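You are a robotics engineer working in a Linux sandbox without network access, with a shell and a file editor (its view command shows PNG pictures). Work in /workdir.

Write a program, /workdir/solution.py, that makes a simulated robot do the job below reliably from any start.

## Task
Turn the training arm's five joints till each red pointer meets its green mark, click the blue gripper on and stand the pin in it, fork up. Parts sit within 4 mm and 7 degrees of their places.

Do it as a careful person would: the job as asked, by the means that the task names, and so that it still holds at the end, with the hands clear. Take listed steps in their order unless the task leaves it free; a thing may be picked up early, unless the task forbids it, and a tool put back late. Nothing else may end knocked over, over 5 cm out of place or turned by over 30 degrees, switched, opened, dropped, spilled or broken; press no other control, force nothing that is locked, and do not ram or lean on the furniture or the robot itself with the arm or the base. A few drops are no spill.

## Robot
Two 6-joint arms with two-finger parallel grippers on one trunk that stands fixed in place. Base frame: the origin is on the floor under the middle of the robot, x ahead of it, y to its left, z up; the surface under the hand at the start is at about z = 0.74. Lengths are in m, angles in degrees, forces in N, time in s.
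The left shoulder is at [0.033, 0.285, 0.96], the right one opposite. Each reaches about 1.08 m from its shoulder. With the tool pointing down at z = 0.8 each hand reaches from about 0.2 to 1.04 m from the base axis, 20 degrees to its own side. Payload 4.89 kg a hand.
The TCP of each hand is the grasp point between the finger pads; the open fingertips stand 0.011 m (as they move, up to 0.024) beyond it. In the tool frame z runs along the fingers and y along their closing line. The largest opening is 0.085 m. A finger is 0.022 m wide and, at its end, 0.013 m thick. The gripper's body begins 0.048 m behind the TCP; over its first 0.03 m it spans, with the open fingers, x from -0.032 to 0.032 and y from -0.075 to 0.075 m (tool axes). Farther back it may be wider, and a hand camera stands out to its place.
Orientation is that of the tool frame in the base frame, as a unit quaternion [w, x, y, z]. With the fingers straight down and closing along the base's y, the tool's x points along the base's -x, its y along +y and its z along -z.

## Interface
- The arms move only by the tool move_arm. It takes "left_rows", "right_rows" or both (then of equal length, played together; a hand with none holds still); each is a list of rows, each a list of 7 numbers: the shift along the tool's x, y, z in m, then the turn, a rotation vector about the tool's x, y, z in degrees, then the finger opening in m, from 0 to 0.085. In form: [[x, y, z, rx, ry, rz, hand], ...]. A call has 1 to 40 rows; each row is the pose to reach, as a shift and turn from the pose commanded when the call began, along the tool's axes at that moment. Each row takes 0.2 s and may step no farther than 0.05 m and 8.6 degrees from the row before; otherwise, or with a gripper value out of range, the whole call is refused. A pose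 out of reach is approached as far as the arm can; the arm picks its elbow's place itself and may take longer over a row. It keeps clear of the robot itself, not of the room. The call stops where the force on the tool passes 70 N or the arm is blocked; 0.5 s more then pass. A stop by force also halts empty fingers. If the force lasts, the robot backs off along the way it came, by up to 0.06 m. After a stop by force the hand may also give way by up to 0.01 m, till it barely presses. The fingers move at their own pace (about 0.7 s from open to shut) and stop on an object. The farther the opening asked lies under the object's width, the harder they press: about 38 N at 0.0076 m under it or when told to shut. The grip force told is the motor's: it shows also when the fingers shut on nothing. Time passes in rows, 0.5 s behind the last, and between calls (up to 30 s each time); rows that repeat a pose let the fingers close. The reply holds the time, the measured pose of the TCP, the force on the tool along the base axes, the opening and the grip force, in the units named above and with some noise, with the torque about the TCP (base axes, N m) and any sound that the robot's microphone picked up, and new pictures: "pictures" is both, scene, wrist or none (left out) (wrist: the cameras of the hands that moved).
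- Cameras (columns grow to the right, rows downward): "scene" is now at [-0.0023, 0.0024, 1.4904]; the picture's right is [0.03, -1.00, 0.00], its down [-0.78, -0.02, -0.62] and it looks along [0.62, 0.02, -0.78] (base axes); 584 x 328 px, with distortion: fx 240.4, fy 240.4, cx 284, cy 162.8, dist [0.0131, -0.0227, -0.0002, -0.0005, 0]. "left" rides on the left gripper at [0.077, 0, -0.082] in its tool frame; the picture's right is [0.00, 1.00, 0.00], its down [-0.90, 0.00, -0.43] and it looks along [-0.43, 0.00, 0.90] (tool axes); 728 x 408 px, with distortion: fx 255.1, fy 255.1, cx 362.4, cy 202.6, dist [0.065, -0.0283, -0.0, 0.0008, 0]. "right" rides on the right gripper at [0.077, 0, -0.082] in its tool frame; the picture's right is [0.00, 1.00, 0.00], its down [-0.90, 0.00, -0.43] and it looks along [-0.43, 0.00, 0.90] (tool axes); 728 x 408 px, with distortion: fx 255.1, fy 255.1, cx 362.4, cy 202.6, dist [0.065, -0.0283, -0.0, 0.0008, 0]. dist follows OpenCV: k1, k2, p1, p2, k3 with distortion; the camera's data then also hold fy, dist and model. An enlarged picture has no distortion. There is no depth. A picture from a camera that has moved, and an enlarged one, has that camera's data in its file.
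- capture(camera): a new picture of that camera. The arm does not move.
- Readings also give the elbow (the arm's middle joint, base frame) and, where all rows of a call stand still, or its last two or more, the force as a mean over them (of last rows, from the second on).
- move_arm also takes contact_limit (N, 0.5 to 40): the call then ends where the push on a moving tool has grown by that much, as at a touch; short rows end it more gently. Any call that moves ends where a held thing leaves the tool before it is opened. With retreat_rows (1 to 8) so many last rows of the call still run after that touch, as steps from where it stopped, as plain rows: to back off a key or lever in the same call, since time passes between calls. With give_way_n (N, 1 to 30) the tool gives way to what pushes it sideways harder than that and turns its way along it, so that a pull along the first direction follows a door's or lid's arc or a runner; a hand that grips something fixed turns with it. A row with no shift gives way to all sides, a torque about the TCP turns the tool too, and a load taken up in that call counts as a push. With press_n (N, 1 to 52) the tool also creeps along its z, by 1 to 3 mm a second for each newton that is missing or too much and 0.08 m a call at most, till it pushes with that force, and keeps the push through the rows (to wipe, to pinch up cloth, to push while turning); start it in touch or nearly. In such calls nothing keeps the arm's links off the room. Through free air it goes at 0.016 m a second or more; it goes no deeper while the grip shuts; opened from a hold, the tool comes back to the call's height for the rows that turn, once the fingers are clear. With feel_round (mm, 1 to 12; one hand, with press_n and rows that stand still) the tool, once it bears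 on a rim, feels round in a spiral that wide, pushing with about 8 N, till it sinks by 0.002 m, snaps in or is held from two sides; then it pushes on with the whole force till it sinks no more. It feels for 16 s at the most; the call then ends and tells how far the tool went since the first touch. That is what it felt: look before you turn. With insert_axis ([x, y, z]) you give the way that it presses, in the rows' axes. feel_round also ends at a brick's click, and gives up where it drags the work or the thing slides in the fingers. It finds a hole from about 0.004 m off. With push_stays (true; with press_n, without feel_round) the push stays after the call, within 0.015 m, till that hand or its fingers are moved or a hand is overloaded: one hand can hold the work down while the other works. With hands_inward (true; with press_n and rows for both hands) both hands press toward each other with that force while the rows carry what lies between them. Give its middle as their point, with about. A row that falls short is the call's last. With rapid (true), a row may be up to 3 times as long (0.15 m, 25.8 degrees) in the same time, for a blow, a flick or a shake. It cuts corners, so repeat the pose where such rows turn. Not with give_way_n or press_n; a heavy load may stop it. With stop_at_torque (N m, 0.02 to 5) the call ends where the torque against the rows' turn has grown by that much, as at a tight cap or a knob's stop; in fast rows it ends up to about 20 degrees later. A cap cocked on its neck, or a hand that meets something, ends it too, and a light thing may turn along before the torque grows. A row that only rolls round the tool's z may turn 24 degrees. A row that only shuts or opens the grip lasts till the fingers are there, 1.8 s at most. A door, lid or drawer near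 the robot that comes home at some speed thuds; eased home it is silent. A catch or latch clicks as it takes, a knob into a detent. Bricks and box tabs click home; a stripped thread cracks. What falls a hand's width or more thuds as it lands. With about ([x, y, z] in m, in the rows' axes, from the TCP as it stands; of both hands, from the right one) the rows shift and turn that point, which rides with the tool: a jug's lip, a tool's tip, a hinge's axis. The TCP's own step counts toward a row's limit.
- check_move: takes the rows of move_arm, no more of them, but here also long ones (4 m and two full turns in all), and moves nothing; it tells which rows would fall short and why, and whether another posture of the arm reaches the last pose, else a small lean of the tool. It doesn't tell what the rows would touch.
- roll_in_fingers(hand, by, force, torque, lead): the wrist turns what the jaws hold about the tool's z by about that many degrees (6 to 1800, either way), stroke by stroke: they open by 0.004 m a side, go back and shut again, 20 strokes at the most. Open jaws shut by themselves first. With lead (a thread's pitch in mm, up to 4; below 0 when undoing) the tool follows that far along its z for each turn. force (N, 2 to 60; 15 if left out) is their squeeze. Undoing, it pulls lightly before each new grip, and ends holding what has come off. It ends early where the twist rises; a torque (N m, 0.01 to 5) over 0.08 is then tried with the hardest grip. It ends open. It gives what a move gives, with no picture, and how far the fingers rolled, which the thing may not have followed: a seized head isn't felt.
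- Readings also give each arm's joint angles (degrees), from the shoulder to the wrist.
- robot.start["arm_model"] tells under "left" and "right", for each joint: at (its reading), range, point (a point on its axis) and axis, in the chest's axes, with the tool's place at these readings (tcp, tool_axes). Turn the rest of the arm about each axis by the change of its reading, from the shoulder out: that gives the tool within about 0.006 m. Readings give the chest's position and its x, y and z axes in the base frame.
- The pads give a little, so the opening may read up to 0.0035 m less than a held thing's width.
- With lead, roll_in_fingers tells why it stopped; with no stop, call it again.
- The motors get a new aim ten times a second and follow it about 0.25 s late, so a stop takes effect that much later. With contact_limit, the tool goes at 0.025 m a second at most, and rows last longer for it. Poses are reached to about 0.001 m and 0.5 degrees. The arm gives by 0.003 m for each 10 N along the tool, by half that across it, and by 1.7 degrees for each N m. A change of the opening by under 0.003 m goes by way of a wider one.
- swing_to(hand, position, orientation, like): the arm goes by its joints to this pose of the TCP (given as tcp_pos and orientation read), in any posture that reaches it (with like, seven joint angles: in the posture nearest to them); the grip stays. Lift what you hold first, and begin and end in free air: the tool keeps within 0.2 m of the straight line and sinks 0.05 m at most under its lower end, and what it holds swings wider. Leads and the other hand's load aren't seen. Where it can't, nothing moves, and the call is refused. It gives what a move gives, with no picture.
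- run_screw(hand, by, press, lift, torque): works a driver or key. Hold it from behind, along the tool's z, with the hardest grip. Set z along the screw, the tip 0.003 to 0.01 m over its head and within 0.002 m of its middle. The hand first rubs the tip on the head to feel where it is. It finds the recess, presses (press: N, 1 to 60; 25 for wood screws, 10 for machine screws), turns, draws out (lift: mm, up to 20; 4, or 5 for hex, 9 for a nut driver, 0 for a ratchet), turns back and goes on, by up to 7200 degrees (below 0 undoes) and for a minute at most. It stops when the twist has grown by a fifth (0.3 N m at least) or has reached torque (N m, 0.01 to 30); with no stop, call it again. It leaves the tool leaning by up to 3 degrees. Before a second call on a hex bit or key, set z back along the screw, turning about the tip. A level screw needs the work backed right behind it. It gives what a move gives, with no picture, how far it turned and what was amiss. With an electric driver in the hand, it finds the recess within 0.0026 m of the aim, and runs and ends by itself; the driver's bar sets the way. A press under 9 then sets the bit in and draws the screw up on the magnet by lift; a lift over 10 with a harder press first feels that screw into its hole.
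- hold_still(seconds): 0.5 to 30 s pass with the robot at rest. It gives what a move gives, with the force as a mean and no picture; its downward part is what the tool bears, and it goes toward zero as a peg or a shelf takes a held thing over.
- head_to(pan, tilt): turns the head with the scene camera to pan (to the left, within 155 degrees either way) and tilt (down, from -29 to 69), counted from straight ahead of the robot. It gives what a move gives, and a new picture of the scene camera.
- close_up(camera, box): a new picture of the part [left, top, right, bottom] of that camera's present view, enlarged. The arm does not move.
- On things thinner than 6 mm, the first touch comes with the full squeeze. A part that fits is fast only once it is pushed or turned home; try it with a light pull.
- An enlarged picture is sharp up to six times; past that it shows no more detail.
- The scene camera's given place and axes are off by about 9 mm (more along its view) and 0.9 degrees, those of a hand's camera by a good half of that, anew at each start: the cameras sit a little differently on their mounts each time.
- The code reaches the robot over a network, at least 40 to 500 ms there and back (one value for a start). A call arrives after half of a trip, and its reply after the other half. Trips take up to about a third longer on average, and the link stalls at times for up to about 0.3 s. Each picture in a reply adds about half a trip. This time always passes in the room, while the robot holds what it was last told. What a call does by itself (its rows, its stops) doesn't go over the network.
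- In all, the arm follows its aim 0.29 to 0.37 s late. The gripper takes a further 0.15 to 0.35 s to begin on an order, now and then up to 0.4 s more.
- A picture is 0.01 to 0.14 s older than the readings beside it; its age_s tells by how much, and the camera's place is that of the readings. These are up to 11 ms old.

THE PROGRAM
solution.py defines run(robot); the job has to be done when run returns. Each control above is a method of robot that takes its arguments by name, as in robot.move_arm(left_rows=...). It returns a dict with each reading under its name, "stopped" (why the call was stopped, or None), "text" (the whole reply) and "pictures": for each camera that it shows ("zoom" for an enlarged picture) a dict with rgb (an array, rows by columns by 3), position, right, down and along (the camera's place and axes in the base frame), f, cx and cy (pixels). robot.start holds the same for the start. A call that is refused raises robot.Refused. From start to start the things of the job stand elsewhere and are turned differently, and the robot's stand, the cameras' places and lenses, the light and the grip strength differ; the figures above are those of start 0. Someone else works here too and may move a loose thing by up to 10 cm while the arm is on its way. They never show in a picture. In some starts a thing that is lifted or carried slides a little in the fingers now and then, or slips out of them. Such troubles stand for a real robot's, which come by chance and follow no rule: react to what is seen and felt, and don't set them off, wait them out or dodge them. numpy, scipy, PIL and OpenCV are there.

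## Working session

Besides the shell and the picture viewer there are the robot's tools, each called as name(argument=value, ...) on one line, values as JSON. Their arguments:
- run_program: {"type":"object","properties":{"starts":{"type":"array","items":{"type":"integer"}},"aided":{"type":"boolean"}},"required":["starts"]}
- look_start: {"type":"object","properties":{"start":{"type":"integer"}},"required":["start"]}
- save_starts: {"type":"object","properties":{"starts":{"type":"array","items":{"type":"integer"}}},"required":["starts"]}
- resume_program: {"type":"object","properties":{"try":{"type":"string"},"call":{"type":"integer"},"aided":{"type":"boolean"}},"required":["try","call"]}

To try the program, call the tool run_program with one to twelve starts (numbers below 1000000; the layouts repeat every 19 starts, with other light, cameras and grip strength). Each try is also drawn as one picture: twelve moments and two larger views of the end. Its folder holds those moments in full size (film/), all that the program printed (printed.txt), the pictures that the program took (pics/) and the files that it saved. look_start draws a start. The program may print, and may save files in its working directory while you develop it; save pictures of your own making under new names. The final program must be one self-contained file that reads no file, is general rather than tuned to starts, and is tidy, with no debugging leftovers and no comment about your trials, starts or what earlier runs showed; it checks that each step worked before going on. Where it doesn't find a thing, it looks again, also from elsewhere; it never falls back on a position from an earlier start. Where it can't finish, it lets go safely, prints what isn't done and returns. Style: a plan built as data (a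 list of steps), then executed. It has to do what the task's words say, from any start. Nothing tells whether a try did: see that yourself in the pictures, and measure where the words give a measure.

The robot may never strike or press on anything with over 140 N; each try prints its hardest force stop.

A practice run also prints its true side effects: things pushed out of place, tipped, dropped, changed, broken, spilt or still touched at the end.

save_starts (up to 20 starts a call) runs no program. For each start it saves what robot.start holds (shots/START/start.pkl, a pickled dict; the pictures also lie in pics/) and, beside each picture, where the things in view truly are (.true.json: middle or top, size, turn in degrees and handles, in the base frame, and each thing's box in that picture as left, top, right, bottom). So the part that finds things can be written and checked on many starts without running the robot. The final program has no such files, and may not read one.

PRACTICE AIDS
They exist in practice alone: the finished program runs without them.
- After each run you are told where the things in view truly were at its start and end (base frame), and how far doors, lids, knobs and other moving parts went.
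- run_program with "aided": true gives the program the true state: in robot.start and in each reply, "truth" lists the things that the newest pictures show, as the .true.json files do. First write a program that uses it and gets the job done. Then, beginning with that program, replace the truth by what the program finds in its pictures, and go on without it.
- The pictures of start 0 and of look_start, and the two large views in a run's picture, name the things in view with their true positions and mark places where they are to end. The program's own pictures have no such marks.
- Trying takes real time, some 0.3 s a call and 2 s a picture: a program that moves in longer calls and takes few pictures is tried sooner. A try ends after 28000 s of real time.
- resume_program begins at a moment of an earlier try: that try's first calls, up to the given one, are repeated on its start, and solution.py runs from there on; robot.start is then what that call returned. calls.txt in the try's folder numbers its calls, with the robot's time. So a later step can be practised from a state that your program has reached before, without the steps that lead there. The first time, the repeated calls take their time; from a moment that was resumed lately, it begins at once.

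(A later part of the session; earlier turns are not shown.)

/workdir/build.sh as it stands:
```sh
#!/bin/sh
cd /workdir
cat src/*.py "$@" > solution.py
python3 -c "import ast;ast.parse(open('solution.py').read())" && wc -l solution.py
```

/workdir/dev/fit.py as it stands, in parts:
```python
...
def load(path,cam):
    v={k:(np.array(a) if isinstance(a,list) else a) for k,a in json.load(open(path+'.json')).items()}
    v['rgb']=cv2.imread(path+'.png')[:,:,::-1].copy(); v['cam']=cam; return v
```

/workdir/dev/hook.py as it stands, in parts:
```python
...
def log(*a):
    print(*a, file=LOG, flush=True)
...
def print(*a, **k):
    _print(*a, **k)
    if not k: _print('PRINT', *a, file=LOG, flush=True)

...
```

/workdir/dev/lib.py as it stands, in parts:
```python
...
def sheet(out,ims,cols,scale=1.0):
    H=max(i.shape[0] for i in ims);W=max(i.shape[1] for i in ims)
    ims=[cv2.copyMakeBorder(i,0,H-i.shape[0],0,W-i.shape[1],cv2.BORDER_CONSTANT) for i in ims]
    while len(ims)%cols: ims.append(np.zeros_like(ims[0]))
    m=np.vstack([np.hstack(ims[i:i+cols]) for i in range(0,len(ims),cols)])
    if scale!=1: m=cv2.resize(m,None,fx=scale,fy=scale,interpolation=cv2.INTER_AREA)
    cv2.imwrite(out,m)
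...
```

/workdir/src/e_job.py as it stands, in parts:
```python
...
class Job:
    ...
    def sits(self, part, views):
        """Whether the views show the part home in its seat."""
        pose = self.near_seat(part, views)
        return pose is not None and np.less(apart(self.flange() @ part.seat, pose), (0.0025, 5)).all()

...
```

```bash
cd /workdir && ./build.sh && for r in 1061 1062 1063 1065; do echo == $r; awk '/stand the pin/{f=1} f' runs/047_start$r/log.txt | grep -v "^match\|      seat\|^route" | awk '/^   at/{b[n++%4]=$0; next} {if(n){for(i=0;i<4;i++) print b[(n+i)%4]; n=0} print}' | cut -c1-110 | uniq; done
```

```text
1923 solution.py
== 1061
== 23 stand the pin in the gripper t 483.9 cpu 20 call 308
FOUND pin [566.  210.9 777.1] axis [0. 0. 1.] true [0.566, 0.211, 0.778] t 490.9
again [566.  210.7 777.1] axis [0. 0. 1.]
grip right tilt 0 w 0.018 0.0176 F [-0.3  0.6  0.7] [ 42.  54.  62. 116.  90.  -3.]
FORCED TWIST -14
sight held [-0.22 -0.64  0.1   0.   -0.11  1.  ] support 0.80 w 0.0176 34

   at [-0.  -0.3 21.9] F [-0.1  0.1 -0.5]
sight held [ 0.1  -0.11 -0.    0.   -0.14 -0.26] support 0.81 w 0.0176 35

   at [-0.2 -0.2 18.6] F [ 0.7  0.  -0.5]
sight held [ 0.27 -0.09 -0.    0.01 -0.1   0.1 ] support 0.80 w 0.0176 36
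   at [-1.5 -0.8 -1.4] F [ 0.   0.7 -1. ]
   at [-0.3 -0.8 -1.4] F [ 0.3 -0.6  2.2]
   at [-1.  -0.8 -1.6] F [-0.4  1.5  1.7]
   at [-1.  -1.1 -1.7] F [0.2 0.4 3.7]
== 24 read the joints t 613.6 cpu 26 call 381
near seat pin [ -0.19   0.35  -0.44   0.2   -0.3  -13.46]
near seat pin [  0.     0.35  -0.09   0.17  -0.1  -12.7 ]
near seat pin [ 0.57 -0.1   0.57 -0.12 -0.34 -9.9 ]
PRINT The pin does not sit in its place.
near seat blue gripper [-0.    0.32 -0.16  0.72 -0.06  0.54]
angles [-0.08  0.05  0.67 -0.57  0.3 ] offset 1.3 support [0.68 0.74 0.61 0.79 0.64 0.85] 3 37 38
== 25 stand the pin in the gripper t 635.0 cpu 33 call 400
near seat pin [ 0.57 -0.1   0.57 -0.12 -0.34 -9.9 ]
FOUND pin [434.7 -17.5 992.3] axis [0.   0.01 1.  ] true [0.435, -0.017, 0.992] t 646.8
again [434.3 -17.6 992.3] axis [0.   0.01 1.  ]
grip right tilt 1 w 0.018 0.0173 F [ 0.2 -1.1  0.2] [ 33.   9. 100. 108.  90.  43.]
TWISTED from [ 0.57 -0.1   0.57 -0.12 -0.34 -9.9 ]
== 26 read the joints t 679.5 cpu 35 call 422
near seat pin [-0.15  0.32 -0.66 -0.02 -0.32 -0.9 ]
angles [ 0.38  0.1   0.26 -0.74  0.71] offset 1.9 support [0.78 0.75 0.66 0.77 0.64 0.77] 1 41 42
== 27 take the hands clear t 685.3 cpu 37 call 429
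PRINT Done: the pointers are on their marks, the gripper is on and the pin stands in it.
== 1062
== 23 stand the pin in the gripper t 447.8 cpu 23 call 309
FOUND pin [573.3 235.5 776.9] axis [0. 0. 1.] true [0.572, 0.236, 0.778] t 453.9
again [573.1 235.6 776.9] axis [0. 0. 1.]
grip right tilt 0 w 0.018 0.0176 F [-0.9  0.  -0.1] [ 43.  58.  54. 112.  90.  -0.]
FORCED TWIST 25
sight held [-0.62  0.88 -0.13  0.01 -0.14  0.14] support 0.83 w 0.0174 31

   at [ 0.1  0.2 22.7] F [-0.3 -0.1 -0.8]
sight held [ 0.01 -0.37  0.13  0.   -0.22  0.16] support 0.86 w 0.0174 32

   at [ 0.1  0.  18.4] F [ 0.2 -0.9 -1. ]
sight held [ 0.41  0.06  0.    0.   -0.31  0.01] support 0.87 w 0.0174 33
   at [-0.2  0.2  0.2] F [ 0.3 -0.5  0.8]
   at [-0.3  0.   0.1] F [0.3 0.3 1.4]
   at [-0.3  0.  -0. ] F [-0.8 -0.2  2.2]
   at [-0.4  0.1 -0.1] F [0.6 0.3 2.8]
== 24 read the joints t 552.6 cpu 28 call 374
near seat pin [-0.17  0.07 -0.27 -0.47  0.24 18.51]
near seat pin [ 0.17  0.01 -0.12 -0.92  0.05 20.91]
near seat pin [ 0.14 -0.25  0.33 -0.44  0.33 24.09]
PRINT The pin does not sit in its place.
near seat blue gripper [-0.05  0.61  0.11  1.28 -0.39 -0.17]
angles [ 0.2  -0.1   0.43 -0.1   0.43] offset 1.0 support [0.86 0.8  0.71 0.84 0.7  0.87] 3 34 35
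== 25 stand the pin in the gripper t 571.9 cpu 34 call 393
near seat pin [ 0.14 -0.25  0.33 -0.44  0.33 24.09]
FOUND pin [385.  -17.6 992.4] axis [0.01 0.   1.  ] true [0.385, -0.017, 0.992] t 583.1
again [384.8 -17.5 992.4] axis [0.01 0.   1.  ]
grip right tilt 0 w 0.018 0.0173 F [ 0.4  0.6 -0.5] [ 36.   4. 105. 109.  90.  11.]
TWISTED from [ 0.14 -0.25  0.33 -0.44  0.33 24.09]
== 26 read the joints t 613.4 cpu 37 call 415
near seat pin [ 0.13  0.18 -0.26 -0.55 -0.21 -0.74]
angles [ 0.18 -0.05  0.44 -0.51  0.79] offset 1.4 support [0.69 0.82 0.69 0.76 0.86 0.81] 1 38 39
== 27 take the hands clear t 619.0 cpu 38 call 422
PRINT Done: the pointers are on their marks, the gripper is on and the pin stands in it.
== 1063
== 19 stand the pin in the gripper t 384.4 cpu 20 call 277
FOUND pin [509.1 164.2 777. ] axis [0. 0. 1.] true [0.508, 0.164, 0.778] t 389.8
again [508.7 164.  777. ] axis [0. 0. 1.]
grip right tilt 0 w 0.018 0.0177 F [0.2 0.6 0.1] [ 42.  45.  79. 124.  90.  48.]
FORCED TWIST -14
sight held [ 0.21 -0.39  0.08  0.   -0.08  1.  ] support 0.82 w 0.0177 28

   at [ 0.  -0.3 23.2] F [-0.5 -0.1 -0.5]
sight held [ 0.23  0.71 -0.12  0.02  0.06  1.55] support 0.84 w 0.0177 29

   at [-0.6 -0.1 18.4] F [-1.   0.4 -0.8]
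sight held [ 0.43 -0.26  0.12  0.01 -0.04  0.17] support 0.82 w 0.0177 30
   at [-0.4 -0.3  0.2] F [-0.3 -0.5 -0.8]
   at [-0.5 -0.3 -1.2] F [ 0.7  0.2 -1.1]
   at [ 0.8 -0.4 -1.2] F [-0.4 -1.6 -0.8]
   at [ 0.9 -0.3 -1.3] F [-0.5  0.2  3. ]
== 20 read the joints t 487.2 cpu 25 call 345
near seat pin [ -0.3   -0.2   -0.29  -0.26  -0.33 -12.72]
near seat pin [ -0.24  -0.6    0.9    0.68   0.13 -12.26]
near seat pin [ -0.18  -0.87   0.74  -0.39  -0.37 -12.75]
PRINT The pin does not sit in its place.
near seat blue gripper [-0.03  0.2   0.3   0.75  0.14  0.41]
angles [ 0.01  0.    0.6   0.   -0.08] offset 1.2 support [0.84 0.72 0.69 0.75 0.69 0.93] 3 31 32
== 21 stand the pin in the gripper t 505.1 cpu 31 call 364
near seat pin [ -0.18  -0.87   0.74  -0.39  -0.37 -12.75]
FOUND pin [434.7 -64.6 992.4] axis [0.01 0.02 1.  ] true [0.435, -0.065, 0.992] t 515.1
again [434.6 -64.6 992.4] axis [0.01 0.02 1.  ]
grip right tilt 1 w 0.018 0.0178 F [-0.3 -1.5 -0.3] [ 29.   4. 105. 109.  91.  41.]
TWISTED from [ -0.18  -0.87   0.74  -0.39  -0.37 -12.75]
== 22 read the joints t 542.9 cpu 34 call 386
near seat pin [-0.36  0.21 -0.04 -0.1  -0.12 -2.02]
angles [0.1  0.05 0.55 0.33 0.05] offset 1.5 support [0.77 0.79 0.75 0.78 0.77 0.84] 1 35 36
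== 23 take the hands clear t 547.5 cpu 35 call 393
PRINT Done: the pointers are on their marks, the gripper is on and the pin stands in it.
== 1065
== 21 stand the pin in the gripper t 405.7 cpu 20 call 288
FOUND pin [485.  246.6 776.9] axis [0. 0. 1.] true [0.484, 0.246, 0.778] t 411.6
again [484.6 246.4 776.9] axis [0. 0. 1.]
grip right tilt 0 w 0.018 0.0175 F [-1.  -0.8  0.9] [ 48.  52.  66. 118.  90.  38.]
FORCED TWIST -14
sight held [ 0.45  0.58 -0.15  0.01 -0.08  0.03] support 0.84 w 0.0175 29

   at [-0.5  0.7 22.6] F [ 0.4 -1.  -1.4]
sight held [-0.18 -0.07 -0.    0.01  0.05  0.15] support 0.83 w 0.0175 30

   at [ 0.2 -0.3 18.7] F [ 0.9  0.  -1.3]
sight held [ 0.32  0.16 -0.06  0.01 -0.11  0.06] support 0.83 w 0.0175 31
   at [-0.8 -0.5  0.1] F [-0.1  0.  -0.4]
   at [ 0.3 -0.3 -0.2] F [ 0.3 -0.2 -0.1]
   at [-0.4  0.1 -0.9] F [0.1 0.7 0.4]
   at [-0.1 -0.5 -0.8] F [-0.4  0.   2.3]
== 22 read the joints t 511.9 cpu 25 call 356
near seat pin [ -0.47   0.21   0.01  -0.1   -0.1  -12.13]
near seat pin [ -0.28  -0.04   0.38  -0.22   0.02 -11.48]
near seat pin [ -0.32  -0.03   0.35  -0.17   0.03 -10.7 ]
PRINT The pin does not sit in its place.
near seat blue gripper [-0.25 -0.01 -0.09  0.45  0.09 -0.43]
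angles [ 0.07 -0.07  0.5   0.38  0.2 ] offset 1.2 support [0.85 0.67 0.52 0.85 0.68 0.86] 3 32 33
== 23 stand the pin in the gripper t 529.8 cpu 31 call 375
near seat pin [ -0.32  -0.03   0.35  -0.17   0.03 -10.7 ]
FOUND pin [435.3 -14.5 992.2] axis [0.   0.01 1.  ] true [0.435, -0.015, 0.992] t 540.3
again [435.1 -14.5 992.2] axis [0.   0.01 1.  ]
grip right tilt 1 w 0.018 0.0173 F [-0.2 -0.2  0.5] [ 34.   9. 100. 109.  91.  49.]
TWISTED from [ -0.32  -0.03   0.35  -0.17   0.03 -10.7 ]
== 24 read the joints t 568.9 cpu 34 call 397
near seat pin [-0.4  -0.34  0.01 -0.44  0.22  1.65]
angles [ 0.12 -0.06  0.47  0.23  0.43] offset 1.0 support [0.93 0.76 0.72 0.83 0.72 0.84] 1 36 37
== 25 take the hands clear t 573.7 cpu 35 call 404
PRINT Done: the pointers are on their marks, the gripper is on and the pin stands in it.
```

```bash
cd /workdir && python - <<'EOF'
import glob,re,numpy as np
for name in ('blue gripper','pin'):
    A=[]
    for f in glob.glob('runs/0[34]*/log.txt'):
        if '/047_' in f: continue
        last=None
        for l in open(f):
            if l.startswith('near seat '+name) and l!=last:
                v=np.array(l[l.index('[')+1:l.index(']')].split(),float)
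                if np.linalg.norm(v[:3])<2.5: A.append(np.linalg.norm(v[3:]))
            last=l
    A=np.array(A); print(name,len(A),np.percentile(A,[50,90,97,100]).round(1),(A>4).sum(),(A>5).sum())
EOF
```

```text
blue gripper 80 [0.8 1.4 1.6 1.9] 0 0
pin 51 [1.1 2.7 3.6 4.3] 2 0
```

```bash
cd /workdir && sed -i 's/pose), (0.0025, 5)).all()/pose), (0.0025, 4)).all()/' src/e_job.py && ./build.sh && awk 'length>120' solution.py | wc -l && (python -m pyflakes solution.py 2>&1 | head -5); cp -r src dev/src_048 && cp solution.py dev/solution_048_clean.py && diff dev/solution_045_clean.py solution.py
```

```text
1923 solution.py
0
python3.13: No module named pyflakes
625c625
< IN_SIGHT = 0.5                        # the share of a part's edges that should not be hidden
---
> IN_SIGHT, IN_HAND = 0.5, 0.65         # the share of a lying and of a held part's edges that should not be hidden
677c677
<         pose = best_of(part.solids, poses, [view], others, IN_SIGHT)[0]
---
>         pose = best_of(part.solids, poses, [view], others, IN_HAND)[0]
679c679
<         return best_of(part.solids, [pose], [view], others, IN_SIGHT)
---
>         return best_of(part.solids, [pose], [view], others, IN_HAND)
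682c682,684
<     for enough, tip, span, roll in ((0.76, 12, 0.006, 20), (SURE, 42, 0.016, 90)):
---
>     downward = -tool[2, :3] * (1, 0, 1)
>     searches = (0.76, 1, 12, 0.006, 20), (0.72, 5, 12, 0.006, 20), (SURE, 4, 42, 0.016, 90)
>     for enough, drops, tip, span, roll in searches:
684,685c686,689
<             slid, better = snug([refit(tool @ turn(Y, angle) @ held, (0.002, 0.0004, 0.004, 0.5, 4, 0.5), spans=(span,))
<                                  for angle in range(-tip, tip + 1, 6)], roll)
---
>             guesses = [tool @ shift(drop * downward) @ turn(Y, angle) @ held
>                        for drop in np.linspace(0, part.slack, drops) for angle in range(-tip, tip + 1, 6)]
>             slid, better = snug([refit(guess, (0.002, 0.0004, 0.004, 0.5, 4, 0.5), spans=(span,))
>                                  for guess in guesses], roll)
1323c1327
<         return pose is not None and np.less(apart(self.flange() @ part.seat, pose), (0.0025, 6)).all()
---
>         return pose is not None and np.less(apart(self.flange() @ part.seat, pose), (0.0025, 4)).all()
1644,1645c1648,1649
<     def fetch(self, part, pose, targets):
<         """Pick the part up so that it can be brought to one of the targets."""
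---
>     def take_hold(self, part, pose, targets):
>         """Grip the part so that it can be brought to one of the targets."""
1674c1678,1681
<         hand.follow(line(hand.aim, shift(0.03 * Z) @ hand.aim, 0.003))
---
> 
>     def fetch(self, part, pose, targets):
>         self.take_hold(part, pose, targets)
>         self.hand.follow(line(self.hand.aim, shift(0.03 * Z) @ self.hand.aim, 0.003))
1697c1704
<         self.look_at_load()
---
>         self.look_at_load(place[:3, 3])
1741,1742c1748,1749
<     def look_at_load(self, *points):
<         """Measure how the part lies in the fingers, in a view that also shows the points.
---
>     def look_at_load(self, point):
>         """Measure how the part lies in the fingers, in a view that also shows the point.
1748c1755
<         view = hand.view(np.vstack([surface(placed(part.solids, hand.pose @ held)), *points]), 0.012)
---
>         view = hand.view(np.vstack([surface(placed(part.solids, hand.pose @ held)), point]), 0.012)
1769c1776,1779
<         """Lower the held part in small steps, yielding where the seat's rim pushes it; whether it went home."""
---
>         """Lower the held part in small steps, yielding where the seat's rim pushes it.
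> 
>         Returns whether it went home: with a click, or else by coming to rest on the seat's floor.
>         """
1778c1788
<             if "snap" in hand.sounds if part.clicks else height < 0.0003 or bumped and last_bit:
---
>             if "snap" in hand.sounds if part.clicks else bumped and last_bit:
1781c1791
<             if bumps > 5 or height < -0.003:
---
>             if bumps > 5 or height < (-0.003 if part.clicks else -0.005):
1808a1819,1830
>     def twist_pin(self, pose):
>         """Turn the pin, which stands in its seat, about its own axis until its fork lies right."""
>         self.take_hold(PIN, pose, self.seats(PIN))
>         hand = self.hand
>         pose = hand.pose @ hand.load[1]
>         off = min((vector_of(inv(seat) @ pose)[5] for seat in self.seats(PIN)), key=abs)
>         way = [pose @ turn(Z, -angle) @ inv(pose) @ hand.aim for angle in np.linspace(0, off, 3 + int(abs(off) / 3))]
>         hand.follow(way + way[-1:] * 2, contact_limit=8)
>         self.let_go()
>         self.mounted.append(PIN)
>         self.unread = 5
> 
1816a1839,1840
>             if part is PIN and apart(self.flange() @ PIN.seat, pose)[0] < 0.0025:
>                 return self.twist_pin(pose)
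1818,1819c1842
<                 self.set_aside(part, pose)
<                 return
---
>                 return self.set_aside(part, pose)
1821c1844
<         self.insert()
---
>         return self.insert()
```

run_program(starts=[171,172,173,174,175,176,177,178,179,180,181,182])

```text
start 171: the program ran to its end; ended at 519 s after 358 calls; force stops 0; side effects: none; picture: runs/048_start171/film.png
truly, at the start (base frame, m): sample clevis pin middle [0.475, 0.222, 0.778], turned -94.0 degrees; blue gripper middle [0.586, -0.254, 0.759], turned -133.0 degrees; training arm wrist middle [0.69, 0.196, 0.875], turned to 120.0 degrees (shut 120.0, open 0.0); training arm forearm middle [0.677, 0.128, 0.908], turned to -60.0 degrees (shut -60.0, open 0.0); training arm flange middle [0.717, 0.221, 0.854], turned to 90.0 degrees (shut 90.0, open 0.0); training arm upper link middle [0.647, 0.041, 0.888], turned to 60.0 degrees (shut 60.0, open 0.0); black pin block middle [0.475, 0.222, 0.749], turned -118.0 degrees; training arm turret middle [0.654, -0.009, 0.807], turned to -45.0 degrees (shut -45.0, open 0.0); leaflet middle [0.872, -0.298, 0.873], turned -79.0 degrees
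truly, at the end (base frame, m): sample clevis pin middle [0.535, 0.034, 0.992], turned -89.0 degrees; blue gripper middle [0.535, 0.034, 0.955], turned 90.0 degrees
truly, parts that move: training arm wrist turns from 120 (shut) to 0 (open) degrees: 120 at the start, 0.3 to 120.2 on the way, 0.3 at the end; training arm forearm turns from -60 (shut) to 0 (open) degrees: -60 at the start, -60 to 0.6 on the way, 0.6 at the end; training arm flange turns from 90 (shut) to 0 (open) degrees: 90 at the start, 0.1 to 90.4 on the way, 0.1 at the end; training arm upper link turns from 60 (shut) to 0 (open) degrees: 60 at the start, -0.5 to 60.3 on the way, -0.2 at the end; training arm turret turns from -45 (shut) to 0 (open) degrees: -45 at the start, -45.1 to 1 on the way, 0.1 at the end
Done: the pointers are on their marks, the gripper is on and the pin stands in it.

start 172: the program ran to its end; ended at 539 s after 355 calls; force stops 0; side effects: none; picture: runs/048_start172/film.png
truly, at the start (base frame, m): sample clevis pin middle [0.485, 0.246, 0.778], turned -77.0 degrees; blue gripper middle [0.489, 0.071, 0.759], turned -29.0 degrees; training arm upper link middle [0.547, -0.009, 0.888], turned to 60.0 degrees (shut 60.0, open 0.0); training arm wrist middle [0.59, 0.146, 0.875], turned to 120.0 degrees (shut 120.0, open 0.0); leaflet middle [0.75, -0.324, 0.873], turned -100.0 degrees; training arm flange middle [0.617, 0.171, 0.854], turned to 90.0 degrees (shut 90.0, open 0.0); training arm turret middle [0.554, -0.059, 0.807], turned to -45.0 degrees (shut -45.0, open 0.0); training arm forearm middle [0.577, 0.078, 0.908], turned to -60.0 degrees (shut -60.0, open 0.0); black pin block middle [0.485, 0.246, 0.749], turned -101.0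 degrees
truly, at the end (base frame, m): sample clevis pin middle [0.435, -0.017, 0.992], turned -92.0 degrees; blue gripper middle [0.435, -0.017, 0.955], turned 90.0 degrees; gold cover disc middle [0.425, 0.65, 0.744], turned -90.0 degrees
truly, parts that move: training arm upper link turns from 60 (shut) to 0 (open) degrees: 60 at the start, -0.2 to 60 on the way, -0 at the end; training arm wrist turns from 120 (shut) to 0 (open) degrees: 120 at the start, -0.1 to 120.2 on the way, -0.1 at the end; training arm flange turns from 90 (shut) to 0 (open) degrees: 90 at the start, 0 to 90.3 on the way, 0 at the end; training arm turret turns from -45 (shut) to 0 (open) degrees: -45 at the start, -45 to 1 on the way, 0.2 at the end; training arm forearm turns from -60 (shut) to 0 (open) degrees: -60 at the start, -60 to 0.8 on the way, 0.5 at the end
Done: the pointers are on their marks, the gripper is on and the pin stands in it.

start 173: the program ran to its end; ended at 528 s after 359 calls; force stops 0; side effects: none; picture: runs/048_start173/film.png
truly, at the start (base frame, m): sample clevis pin middle [0.642, 0.145, 0.778], turned -37.0 degrees; blue gripper middle [0.555, 0.006, 0.759], turned -12.0 degrees; training arm upper link middle [0.597, -0.059, 0.888], turned to 60.0 degrees (shut 60.0, open 0.0); training arm turret middle [0.604, -0.109, 0.807], turned to -45.0 degrees (shut -45.0, open 0.0); training arm forearm middle [0.627, 0.028, 0.908], turned to -60.0 degrees (shut -60.0, open 0.0); training arm wrist middle [0.64, 0.096, 0.875], turned to 120.0 degrees (shut 120.0, open 0.0); training arm flange middle [0.667, 0.121, 0.854], turned to 90.0 degrees (shut 90.0, open 0.0); leaflet middle [0.805, -0.328, 0.873], turned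 -90.0 degrees; black pin block middle [0.642, 0.145, 0.749], turned -61.0 degrees; gold cover disc middle [0.475, 0.6, 0.744], turned -90.0 degrees
truly, at the end (base frame, m): sample clevis pin middle [0.485, -0.065, 0.992], turned -91.0 degrees; blue gripper middle [0.485, -0.066, 0.955], turned 90.0 degrees; gold cover disc middle [0.475, 0.6, 0.744], turned -90.0 degrees
truly, parts that move: training arm upper link turns from 60 (shut) to 0 (open) degrees: 60 at the start, -0.1 to 60 on the way, 0.1 at the end; training arm turret turns from -45 (shut) to 0 (open) degrees: -45 at the start, -45 to 1.5 on the way, 0.1 at the end; training arm forearm turns from -60 (shut) to 0 (open) degrees: -60 at the start, -60 to 0.8 on the way, 0.8 at the end; training arm wrist turns from 120 (shut) to 0 (open) degrees: 120 at the start, -0.1 to 120.2 on the way, -0 at the end; training arm flange turns from 90 (shut) to 0 (open) degrees: 90 at the start, 0 to 90.3 on the way, -0 at the end
Done: the pointers are on their marks, the gripper is on and the pin stands in it.

start 174: the program ran to its end; ended at 635 s after 375 calls; force stops 0; side effects: none; picture: runs/048_start174/film.png
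truly, at the start (base frame, m): sample clevis pin middle [0.499, 0.07, 0.778], turned -75.0 degrees; blue gripper middle [0.495, -0.258, 0.759], turned 154.0 degrees; training arm wrist middle [0.59, 0.096, 0.875], turned to 120.0 degrees (shut 120.0, open 0.0); training arm flange middle [0.617, 0.122, 0.854], turned to 90.0 degrees (shut 90.0, open 0.0); training arm forearm middle [0.577, 0.028, 0.908], turned to -60.0 degrees (shut -60.0, open 0.0); training arm upper link middle [0.547, -0.059, 0.888], turned to 60.0 degrees (shut 60.0, open 0.0); leaflet middle [0.764, -0.329, 0.873], turned -82.0 degrees; black pin block middle [0.499, 0.07, 0.749], turned -99.0 degrees; training arm turret middle [0.554, -0.109, 0.807], turned to -45.0 degrees (shut -45.0, open 0.0)
truly, at the end (base frame, m): sample clevis pin middle [0.434, -0.066, 0.991], turned -88.0 degrees; blue gripper middle [0.435, -0.066, 0.954], turned 90.0 degrees; gold cover disc middle [0.425, 0.6, 0.744], turned -90.0 degrees
truly, parts that move: training arm wrist turns from 120 (shut) to 0 (open) degrees: 120 at the start, -0.2 to 120.2 on the way, -0.1 at the end; training arm flange turns from 90 (shut) to 0 (open) degrees: 90 at the start, 0 to 90.5 on the way, -0 at the end; training arm forearm turns from -60 (shut) to 0 (open) degrees: -60 at the start, -60 to 1 on the way, 1 at the end; training arm upper link turns from 60 (shut) to 0 (open) degrees: 60 at the start, -0.1 to 60.1 on the way, 0 at the end; training arm turret turns from -45 (shut) to 0 (open) degrees: -45 at the start, -45 to 1.2 on the way, 0.3 at the end
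Done: the pointers are on their marks, the gripper is on and the pin stands in it.

start 175: the program ran to its end; ended at 1184 s after 745 calls; force stops 0; side effects: none; picture: runs/048_start175/film.png
truly, at the start (base frame, m): sample clevis pin middle [0.845, 0.104, 0.778], turned -48.0 degrees; blue gripper middle [0.718, -0.394, 0.759], turned 9.0 degrees; training arm wrist middle [0.84, 0.046, 0.875], turned to 120.0 degrees (shut 120.0, open 0.0); training arm forearm middle [0.827, -0.022, 0.908], turned to -60.0 degrees (shut -60.0, open 0.0); training arm flange middle [0.867, 0.071, 0.854], turned to 90.0 degrees (shut 90.0, open 0.0); training arm upper link middle [0.797, -0.109, 0.888], turned to 60.0 degrees (shut 60.0, open 0.0); black pin block middle [0.845, 0.104, 0.749], turned -72.0 degrees; training arm turret middle [0.804, -0.159, 0.807], turned to -45.0 degrees (shut -45.0, open 0.0)
truly, at the end (base frame, m): sample clevis pin middle [0.685, -0.114, 0.992], turned 92.0 degrees; blue gripper middle [0.685, -0.115, 0.955], turned -90.0 degrees
truly, parts that move: training arm wrist turns from 120 (shut) to 0 (open) degrees: 120 at the start, -0.4 to 120.2 on the way, -0.1 at the end; training arm forearm turns from -60 (shut) to 0 (open) degrees: -60 at the start, -60 to 1.8 on the way, 0.5 at the end; training arm flange turns from 90 (shut) to 0 (open) degrees: 90 at the start, 0 to 90.1 on the way, 0 at the end; training arm upper link turns from 60 (shut) to 0 (open) degrees: 60 at the start, -0.4 to 60.1 on the way, 0.3 at the end; training arm turret turns from -45 (shut) to 0 (open) degrees: -45 at the start, -45 to 1.3 on the way, -0 at the end
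While trying to stand the pin in the gripper: the pin did not go home.
While trying to stand the pin in the gripper: the pin did not go home.
While trying to stand the pin in the gripper: the pin did not go home.
The pin does not sit in its place.
Done: the pointers are on their marks, the gripper is on and the pin stands in it.

start 176: the program ran to its end; ended at 536 s after 379 calls; force stops 0; side effects: none; picture: runs/048_start176/film.png
truly, at the start (base frame, m): sample clevis pin middle [0.303, 0.033, 0.778], turned -40.0 degrees; blue gripper middle [0.412, -0.237, 0.759], turned -4.0 degrees; training arm forearm middle [0.477, 0.028, 0.908], turned to -60.0 degrees (shut -60.0, open 0.0); training arm wrist middle [0.49, 0.096, 0.875], turned to 120.0 degrees (shut 120.0, open 0.0); training arm flange middle [0.517, 0.121, 0.854], turned to 90.0 degrees (shut 90.0, open 0.0); leaflet middle [0.642, -0.393, 0.873], turned -103.0 degrees; training arm upper link middle [0.447, -0.059, 0.888], turned to 60.0 degrees (shut 60.0, open 0.0); training arm turret middle [0.454, -0.109, 0.807], turned to -45.0 degrees (shut -45.0, open 0.0); black pin block middle [0.303, 0.033, 0.749], turned -64.0 degrees
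truly, at the end (base frame, m): sample clevis pin middle [0.335, -0.064, 0.993], turned -89.0 degrees; blue gripper middle [0.335, -0.065, 0.955], turned 90.0 degrees
truly, parts that move: training arm forearm turns from -60 (shut) to 0 (open) degrees: -60 at the start, -60 to 0.3 on the way, 0.3 at the end; training arm wrist turns from 120 (shut) to 0 (open) degrees: 120 at the start, 0.3 to 120.2 on the way, 0.3 at the end; training arm flange turns from 90 (shut) to 0 (open) degrees: 90 at the start, -0.3 to 90.2 on the way, 0.1 at the end; training arm upper link turns from 60 (shut) to 0 (open) degrees: 60 at the start, -0.4 to 60.1 on the way, -0.1 at the end; training arm turret turns from -45 (shut) to 0 (open) degrees: -45 at the start, -45.1 to 1.2 on the way, -0.4 at the end
Done: the pointers are on their marks, the gripper is on and the pin stands in it.

start 177: the program ran to its end; ended at 611 s after 393 calls; force stops 0; side effects: none; picture: runs/048_start177/film.png
truly, at the start (base frame, m): sample clevis pin middle [0.424, 0.096, 0.778], turned -61.0 degrees; blue gripper middle [0.3, -0.067, 0.759], turned 54.0 degrees; training arm wrist middle [0.49, 0.096, 0.875], turned to 120.0 degrees (shut 120.0, open 0.0); training arm flange middle [0.517, 0.121, 0.854], turned to 90.0 degrees (shut 90.0, open 0.0); training arm forearm middle [0.477, 0.028, 0.908], turned to -60.0 degrees (shut -60.0, open 0.0); leaflet middle [0.596, -0.343, 0.873], turned -108.0 degrees; training arm upper link middle [0.447, -0.059, 0.888], turned to 60.0 degrees (shut 60.0, open 0.0); training arm turret middle [0.454, -0.109, 0.807], turned to -45.0 degrees (shut -45.0, open 0.0); black pin block middle [0.424, 0.096, 0.749], turned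 -85.0 degrees
truly, at the end (base frame, m): sample clevis pin middle [0.335, -0.066, 0.992], turned -89.0 degrees; blue gripper middle [0.335, -0.067, 0.955], turned -90.0 degrees; gold cover disc middle [0.325, 0.6, 0.744], turned -90.0 degrees
truly, parts that move: training arm wrist turns from 120 (shut) to 0 (open) degrees: 120 at the start, -0.3 to 120.2 on the way, -0.1 at the end; training arm flange turns from 90 (shut) to 0 (open) degrees: 90 at the start, 0 to 90.2 on the way, 0.1 at the end; training arm forearm turns from -60 (shut) to 0 (open) degrees: -60 at the start, -60.2 to 0.5 on the way, 0.5 at the end; training arm upper link turns from 60 (shut) to 0 (open) degrees: 60 at the start, -0.3 to 60.2 on the way, -0.1 at the end; training arm turret turns from -45 (shut) to 0 (open) degrees: -45 at the start, -45.2 to 1.2 on the way, 0.1 at the end
Done: the pointers are on their marks, the gripper is on and the pin stands in it.

start 178: the program ran to its end; ended at 508 s after 345 calls; force stops 0; side effects: none; picture: runs/048_start178/film.png
truly, at the start (base frame, m): sample clevis pin middle [0.35, 0.236, 0.778], turned -93.0 degrees; blue gripper middle [0.339, -0.167, 0.759], turned 23.0 degrees; leaflet middle [0.66, -0.25, 0.873], turned -100.0 degrees; training arm upper link middle [0.497, -0.009, 0.888], turned to 60.0 degrees (shut 60.0, open 0.0); training arm turret middle [0.504, -0.059, 0.807], turned to -45.0 degrees (shut -45.0, open 0.0); training arm flange middle [0.567, 0.171, 0.854], turned to 90.0 degrees (shut 90.0, open 0.0); training arm wrist middle [0.54, 0.146, 0.875], turned to 120.0 degrees (shut 120.0, open 0.0); training arm forearm middle [0.527, 0.078, 0.908], turned to -60.0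 degrees (shut -60.0, open 0.0); black pin block middle [0.35, 0.236, 0.749], turned -117.0 degrees
truly, at the end (base frame, m): sample clevis pin middle [0.385, -0.016, 0.992], turned -89.0 degrees; blue gripper middle [0.385, -0.016, 0.955], turned 90.0 degrees
truly, parts that move: training arm upper link turns from 60 (shut) to 0 (open) degrees: 60 at the start, -0.1 to 60 on the way, -0 at the end; training arm turret turns from -45 (shut) to 0 (open) degrees: -45 at the start, -45 to 1.1 on the way, -0.1 at the end; training arm flange turns from 90 (shut) to 0 (open) degrees: 90 at the start, 0.1 to 90 on the way, 0.1 at the end; training arm wrist turns from 120 (shut) to 0 (open) degrees: 120 at the start, -0.2 to 120.2 on the way, -0.1 at the end; training arm forearm turns from -60 (shut) to 0 (open) degrees: -60 at the start, -60 to 0.5 on the way, 0.5 at the end
Done: the pointers are on their marks, the gripper is on and the pin stands in it.

start 179: the program ran to its end; ended at 619 s after 365 calls; force stops 0; side effects: none; picture: runs/048_start179/film.png
truly, at the start (base frame, m): sample clevis pin middle [0.877, 0.128, 0.778], turned -60.0 degrees; blue gripper middle [0.706, -0.317, 0.759], turned -41.0 degrees; training arm forearm middle [0.827, -0.022, 0.908], turned to -60.0 degrees (shut -60.0, open 0.0); training arm upper link middle [0.797, -0.109, 0.888], turned to 60.0 degrees (shut 60.0, open 0.0); training arm turret middle [0.804, -0.159, 0.807], turned to -45.0 degrees (shut -45.0, open 0.0); training arm wrist middle [0.84, 0.046, 0.875], turned to 120.0 degrees (shut 120.0, open 0.0); leaflet middle [0.989, -0.392, 0.873], turned -100.0 degrees; training arm flange middle [0.867, 0.071, 0.854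], turned to 90.0 degrees (shut 90.0, open 0.0)
truly, at the end (base frame, m): sample clevis pin middle [0.684, -0.116, 0.992], turned -90.0 degrees; blue gripper middle [0.685, -0.116, 0.955], turned -89.0 degrees
truly, parts that move: training arm forearm turns from -60 (shut) to 0 (open) degrees: -60 at the start, -60.1 to 0.8 on the way, 0.8 at the end; training arm upper link turns from 60 (shut) to 0 (open) degrees: 60 at the start, -0.5 to 60.1 on the way, -0 at the end; training arm turret turns from -45 (shut) to 0 (open) degrees: -45 at the start, -45 to 1.4 on the way, 0.3 at the end; training arm wrist turns from 120 (shut) to 0 (open) degrees: 120 at the start, -0.1 to 120.2 on the way, 0.1 at the end; training arm flange turns from 90 (shut) to 0 (open) degrees: 90 at the start, -0.2 to 90.3 on the way, -0 at the end
Done: the pointers are on their marks, the gripper is on and the pin stands in it.

start 180: the program ran to its end; ended at 557 s after 365 calls; force stops 0; side effects: none; picture: runs/048_start180/film.png
truly, at the start (base frame, m): sample clevis pin middle [0.707, 0.158, 0.778], turned -101.0 degrees; blue gripper middle [0.54, -0.197, 0.759], turned 86.0 degrees; training arm wrist middle [0.69, 0.196, 0.875], turned to 120.0 degrees (shut 120.0, open 0.0); training arm flange middle [0.717, 0.222, 0.854], turned to 90.0 degrees (shut 90.0, open 0.0); training arm forearm middle [0.677, 0.128, 0.908], turned to -60.0 degrees (shut -60.0, open 0.0); leaflet middle [0.829, -0.283, 0.873], turned -108.0 degrees; black pin block middle [0.707, 0.158, 0.749], turned -125.0 degrees; training arm upper link middle [0.647, 0.041, 0.888], turned to 60.0 degrees (shut 60.0, open 0.0); training arm turret middle [0.654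, -0.009, 0.807], turned to -45.0 degrees (shut -45.0, open 0.0)
truly, at the end (base frame, m): sample clevis pin middle [0.535, 0.034, 0.993], turned -89.0 degrees; blue gripper middle [0.535, 0.034, 0.955], turned 90.0 degrees
truly, parts that move: training arm wrist turns from 120 (shut) to 0 (open) degrees: 120 at the start, -0.1 to 120.2 on the way, 0 at the end; training arm flange turns from 90 (shut) to 0 (open) degrees: 90 at the start, -0.2 to 90.6 on the way, 0 at the end; training arm forearm turns from -60 (shut) to 0 (open) degrees: -60 at the start, -60 to 0.5 on the way, 0.4 at the end; training arm upper link turns from 60 (shut) to 0 (open) degrees: 60 at the start, -0.5 to 60.2 on the way, -0.2 at the end; training arm turret turns from -45 (shut) to 0 (open) degrees: -45 at the start, -45.3 to 1 on the way, 0.1 at the end
Done: the pointers are on their marks, the gripper is on and the pin stands in it.

start 181: the program ran to its end; ended at 801 s after 428 calls; force stops 0; side effects: none; picture: runs/048_start181/film.png
truly, at the start (base frame, m): sample clevis pin middle [0.527, 0.072, 0.778], turned -50.0 degrees; blue gripper middle [0.521, -0.268, 0.759], turned 174.0 degrees; training arm wrist middle [0.54, 0.096, 0.875], turned to 120.0 degrees (shut 120.0, open 0.0); training arm flange middle [0.567, 0.122, 0.854], turned to 90.0 degrees (shut 90.0, open 0.0); training arm forearm middle [0.527, 0.028, 0.908], turned to -60.0 degrees (shut -60.0, open 0.0); training arm upper link middle [0.497, -0.059, 0.888], turned to 60.0 degrees (shut 60.0, open 0.0); black pin block middle [0.527, 0.072, 0.749], turned -74.0 degrees; leaflet middle [0.747, -0.275, 0.873], turned -90.0 degrees; training arm turret middle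 [0.504, -0.109, 0.807], turned to -45.0 degrees (shut -45.0, open 0.0)
truly, at the end (base frame, m): sample clevis pin middle [0.385, -0.066, 0.992], turned -89.0 degrees; blue gripper middle [0.385, -0.066, 0.955], turned -90.0 degrees; gold cover disc middle [0.375, 0.6, 0.744], turned -90.0 degrees
truly, parts that move: training arm wrist turns from 120 (shut) to 0 (open) degrees: 120 at the start, -0.3 to 120.2 on the way, -0.2 at the end; training arm flange turns from 90 (shut) to 0 (open) degrees: 90 at the start, -0.6 to 90.6 on the way, 0 at the end; training arm forearm turns from -60 (shut) to 0 (open) degrees: -60 at the start, -60 to 0.5 on the way, 0.5 at the end; training arm upper link turns from 60 (shut) to 0 (open) degrees: 60 at the start, -0.4 to 60 on the way, -0.1 at the end; training arm turret turns from -45 (shut) to 0 (open) degrees: -45 at the start, -45 to 0.9 on the way, -0 at the end
While trying to click the blue gripper on: the blue gripper is no longer where it was.
Done: the pointers are on their marks, the gripper is on and the pin stands in it.

start 182: the program ran to its end; ended at 640 s after 370 calls; force stops 0; side effects: none; picture: runs/048_start182/film.png
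truly, at the start (base frame, m): sample clevis pin middle [0.479, 0.203, 0.778], turned -67.0 degrees; blue gripper middle [0.4, -0.267, 0.759], turned 147.0 degrees; training arm forearm middle [0.527, 0.078, 0.908], turned to -60.0 degrees (shut -60.0, open 0.0); training arm wrist middle [0.54, 0.146, 0.875], turned to 120.0 degrees (shut 120.0, open 0.0); training arm flange middle [0.567, 0.171, 0.854], turned to 90.0 degrees (shut 90.0, open 0.0); leaflet middle [0.682, -0.327, 0.873], turned -93.0 degrees; training arm upper link middle [0.497, -0.009, 0.888], turned to 60.0 degrees (shut 60.0, open 0.0); training arm turret middle [0.504, -0.059, 0.807], turned to -45.0 degrees (shut -45.0, open 0.0); black pin block middle [0.479, 0.203, 0.749], turned -91.0 degrees
truly, at the end (base frame, m): sample clevis pin middle [0.385, -0.016, 0.993], turned -89.0 degrees; blue gripper middle [0.385, -0.016, 0.955], turned -89.0 degrees; gold cover disc middle [0.375, 0.65, 0.744], turned -90.0 degrees
truly, parts that move: training arm forearm turns from -60 (shut) to 0 (open) degrees: -60 at the start, -60 to 0.4 on the way, 0.4 at the end; training arm wrist turns from 120 (shut) to 0 (open) degrees: 120 at the start, -0.2 to 120.2 on the way, -0.2 at the end; training arm flange turns from 90 (shut) to 0 (open) degrees: 90 at the start, 0.1 to 90.3 on the way, 0.1 at the end; training arm upper link turns from 60 (shut) to 0 (open) degrees: 60 at the start, -0.2 to 60.4 on the way, -0.1 at the end; training arm turret turns from -45 (shut) to 0 (open) degrees: -45 at the start, -45 to 1.3 on the way, -0 at the end
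While trying to click the blue gripper on: the blue gripper slid in the fingers.
Done: the pointers are on their marks, the gripper is on and the pin stands in it.
```

```bash
cd /workdir && python - <<'EOF'
import glob,json,re
L=[l.split() for l in open('runs/048_start175/calls.txt')]
out=[];last=None;n=0
for l in L[255:]:
    k=l[3][:5]
    if k==last: n+=1
    else:
        if last and last!='check': out.append(f'{t0}:{last}x{n}')
        last=k;n=1;t0=l[1]
print(' '.join(o for o in out if 'close' in o or 'head' in o or int(o.split('x')[-1])>5))
P=sorted(glob.glob('runs/048_start175/pics/*_zoom.json'),key=lambda f:int(f.split('/')[-1].split('_')[0]))
for f in P[-52:]:
    p=json.load(open(f)); print(f.split('/')[-1][:3],[round(v,2) for v in p['position']],end='; ')
EOF
```

```text
410.3:closex2 417.6:head_x1 417.9:closex3 429.7:closex2 434.5:closex2 441.7:closex2 451.5:closex1 455.1:closex1 462.1:move_x7 486.2:closex1 498.7:closex1 509.0:closex1 514.0:move_x36 580.5:closex2 587.0:closex1 600.4:closex1 610.6:closex1 614.7:move_x36 681.1:closex2 687.6:closex1 698.8:closex1 703.7:closex1 708.0:move_x37 775.7:closex2 789.4:closex1 827.6:move_x14 857.0:closex2 864.4:head_x1 864.6:closex5 877.3:closex1 899.0:closex1 902.9:closex1 910.0:move_x7 937.4:closex1 952.7:closex1 957.9:closex1 962.6:move_x33 1023.0:closex2 1027.7:closex2 1035.6:closex2 1059.9:move_x13 1087.3:closex2 1100.8:move_x14 1131.8:closex2 1150.3:closex1 1157.2:move_x7 1174.3:closex2
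306 [-0.0, -0.0, 1.49]; 307 [-0.0, -0.0, 1.49]; 316 [0.57, -0.16, 1.06]; 317 [0.57, -0.16, 1.06]; 322 [0.59, -0.28, 1.05]; 323 [0.59, -0.28, 1.05]; 329 [0.63, -0.0, 1.05]; 330 [0.63, -0.0, 1.05]; 335 [0.79, 0.05, 0.94]; 341 [0.79, 0.06, 0.94]; 359 [0.61, -0.12, 1.16]; 365 [0.61, -0.12, 1.12]; 372 [0.61, -0.12, 1.12]; 418 [0.51, -0.16, 1.09]; 419 [0.51, -0.16, 1.09]; 424 [0.61, -0.12, 1.16]; 431 [0.61, -0.12, 1.12]; 439 [0.61, -0.12, 1.11]; 484 [0.51, -0.16, 1.09]; 485 [0.51, -0.16, 1.09]; 490 [0.6, -0.12, 1.15]; 496 [0.61, -0.12, 1.12]; 500 [0.61, -0.12, 1.11]; 546 [0.51, -0.16, 1.09]; 547 [0.51, -0.16, 1.09]; 553 [0.62, 0.04, 0.92]; 590 [0.55, -0.16, 1.05]; 591 [0.55, -0.16, 1.05]; 595 [-0.0, -0.0, 1.49]; 596 [-0.0, -0.0, 1.49]; 597 [-0.0, -0.0, 1.49]; 598 [-0.0, -0.0, 1.49]; 599 [-0.0, -0.0, 1.49]; 604 [0.61, 0.04, 0.92]; 617 [0.7, -0.04, 0.93]; 625 [0.69, -0.03, 0.93]; 643 [0.68, -0.04, 1.15]; 650 [0.7, -0.04, 1.11]; 653 [0.7, -0.04, 1.11]; 695 [0.51, -0.16, 1.09]; 696 [0.51, -0.16, 1.09]; 701 [0.57, -0.25, 1.05]; 702 [0.57, -0.25, 1.05]; 707 [0.59, -0.03, 1.05]; 708 [0.59, -0.03, 1.05]; 738 [0.55, -0.16, 1.05]; 739 [0.55, -0.16, 1.05]; 768 [0.55, -0.15, 1.05]; 769 [0.55, -0.15, 1.05]; 780 [0.61, -0.1, 1.15]; 797 [0.51, -0.16, 1.09]; 798 [0.51, -0.16, 1.09]; 
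```

View /workdir/runs/048_start175/film.png

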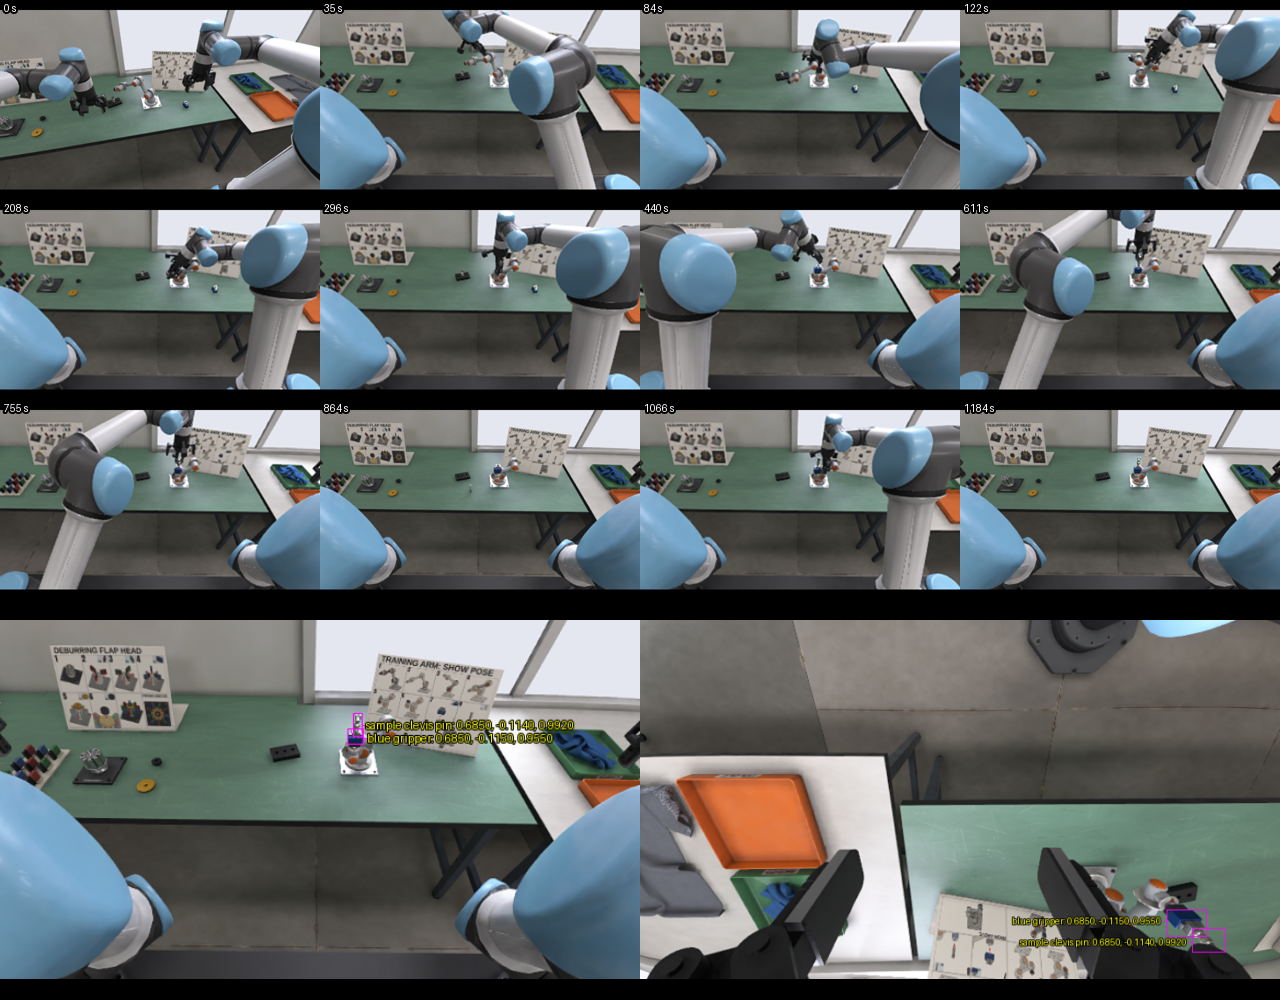

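```bash
cd /workdir && export OMP_NUM_THREADS=1 && cat > dev/t175.py <<'EOF'
exec(open('/workdir/dev/lib.py').read())
D='/workdir/runs/048_start175/pics/'
ims=[]
for n in (341,359,372,419,439,500,650,653,696):
    p=load(D+f'{n}_zoom.png'); print(n,p['position'],p['along']); ims.append(p['rgb'][...,::-1].copy())
sheet('/workdir/dev/t175.png',ims,3,0.7)
EOF
python dev/t175.py; sed -n '345,385p' runs/048_start175/calls.txt | awk '{printf "%s:%s ",$1,$2}'
```

```text
341 [0.7905, 0.0556, 0.9373] [0.3239, 0.2797, -0.9038]
359 [0.6083, -0.1178, 1.158] [0.4303, -0.0005, -0.9027]
372 [0.6087, -0.1186, 1.1176] [0.4277, 0.0116, -0.9039]
419 [0.5111, -0.1565, 1.09] [0.8492, 0.005, -0.5281]
439 [0.6058, -0.118, 1.1124] [0.448, 0.0031, -0.894]
500 [0.6057, -0.117, 1.1112] [0.4485, 0.002, -0.8938]
650 [0.6997, -0.0383, 1.1136] [-0.085, -0.4563, -0.8858]
653 [0.6997, -0.0372, 1.11] [-0.0886, -0.457, -0.885]
696 [0.5125, -0.1554, 1.089] [0.8492, -0.0017, -0.5281]
345:531.8 346:533.4 347:535.0 348:536.6 349:538.2 350:539.9 351:541.5 352:543.0 353:544.8 354:546.5 355:548.1 356:549.7 357:551.3 358:552.9 359:554.5 360:556.1 361:557.7 362:559.3 363:560.9 364:562.5 365:564.1 366:565.8 367:567.4 368:569.0 369:572.9 370:575.1 371:575.2 372:576.0 373:579.3 374:580.4 375:580.5 376:580.8 377:581.5 378:582.3 379:585.7 380:586.9 381:587.0 382:592.6 383:594.2 384:595.8 385:597.4 
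```

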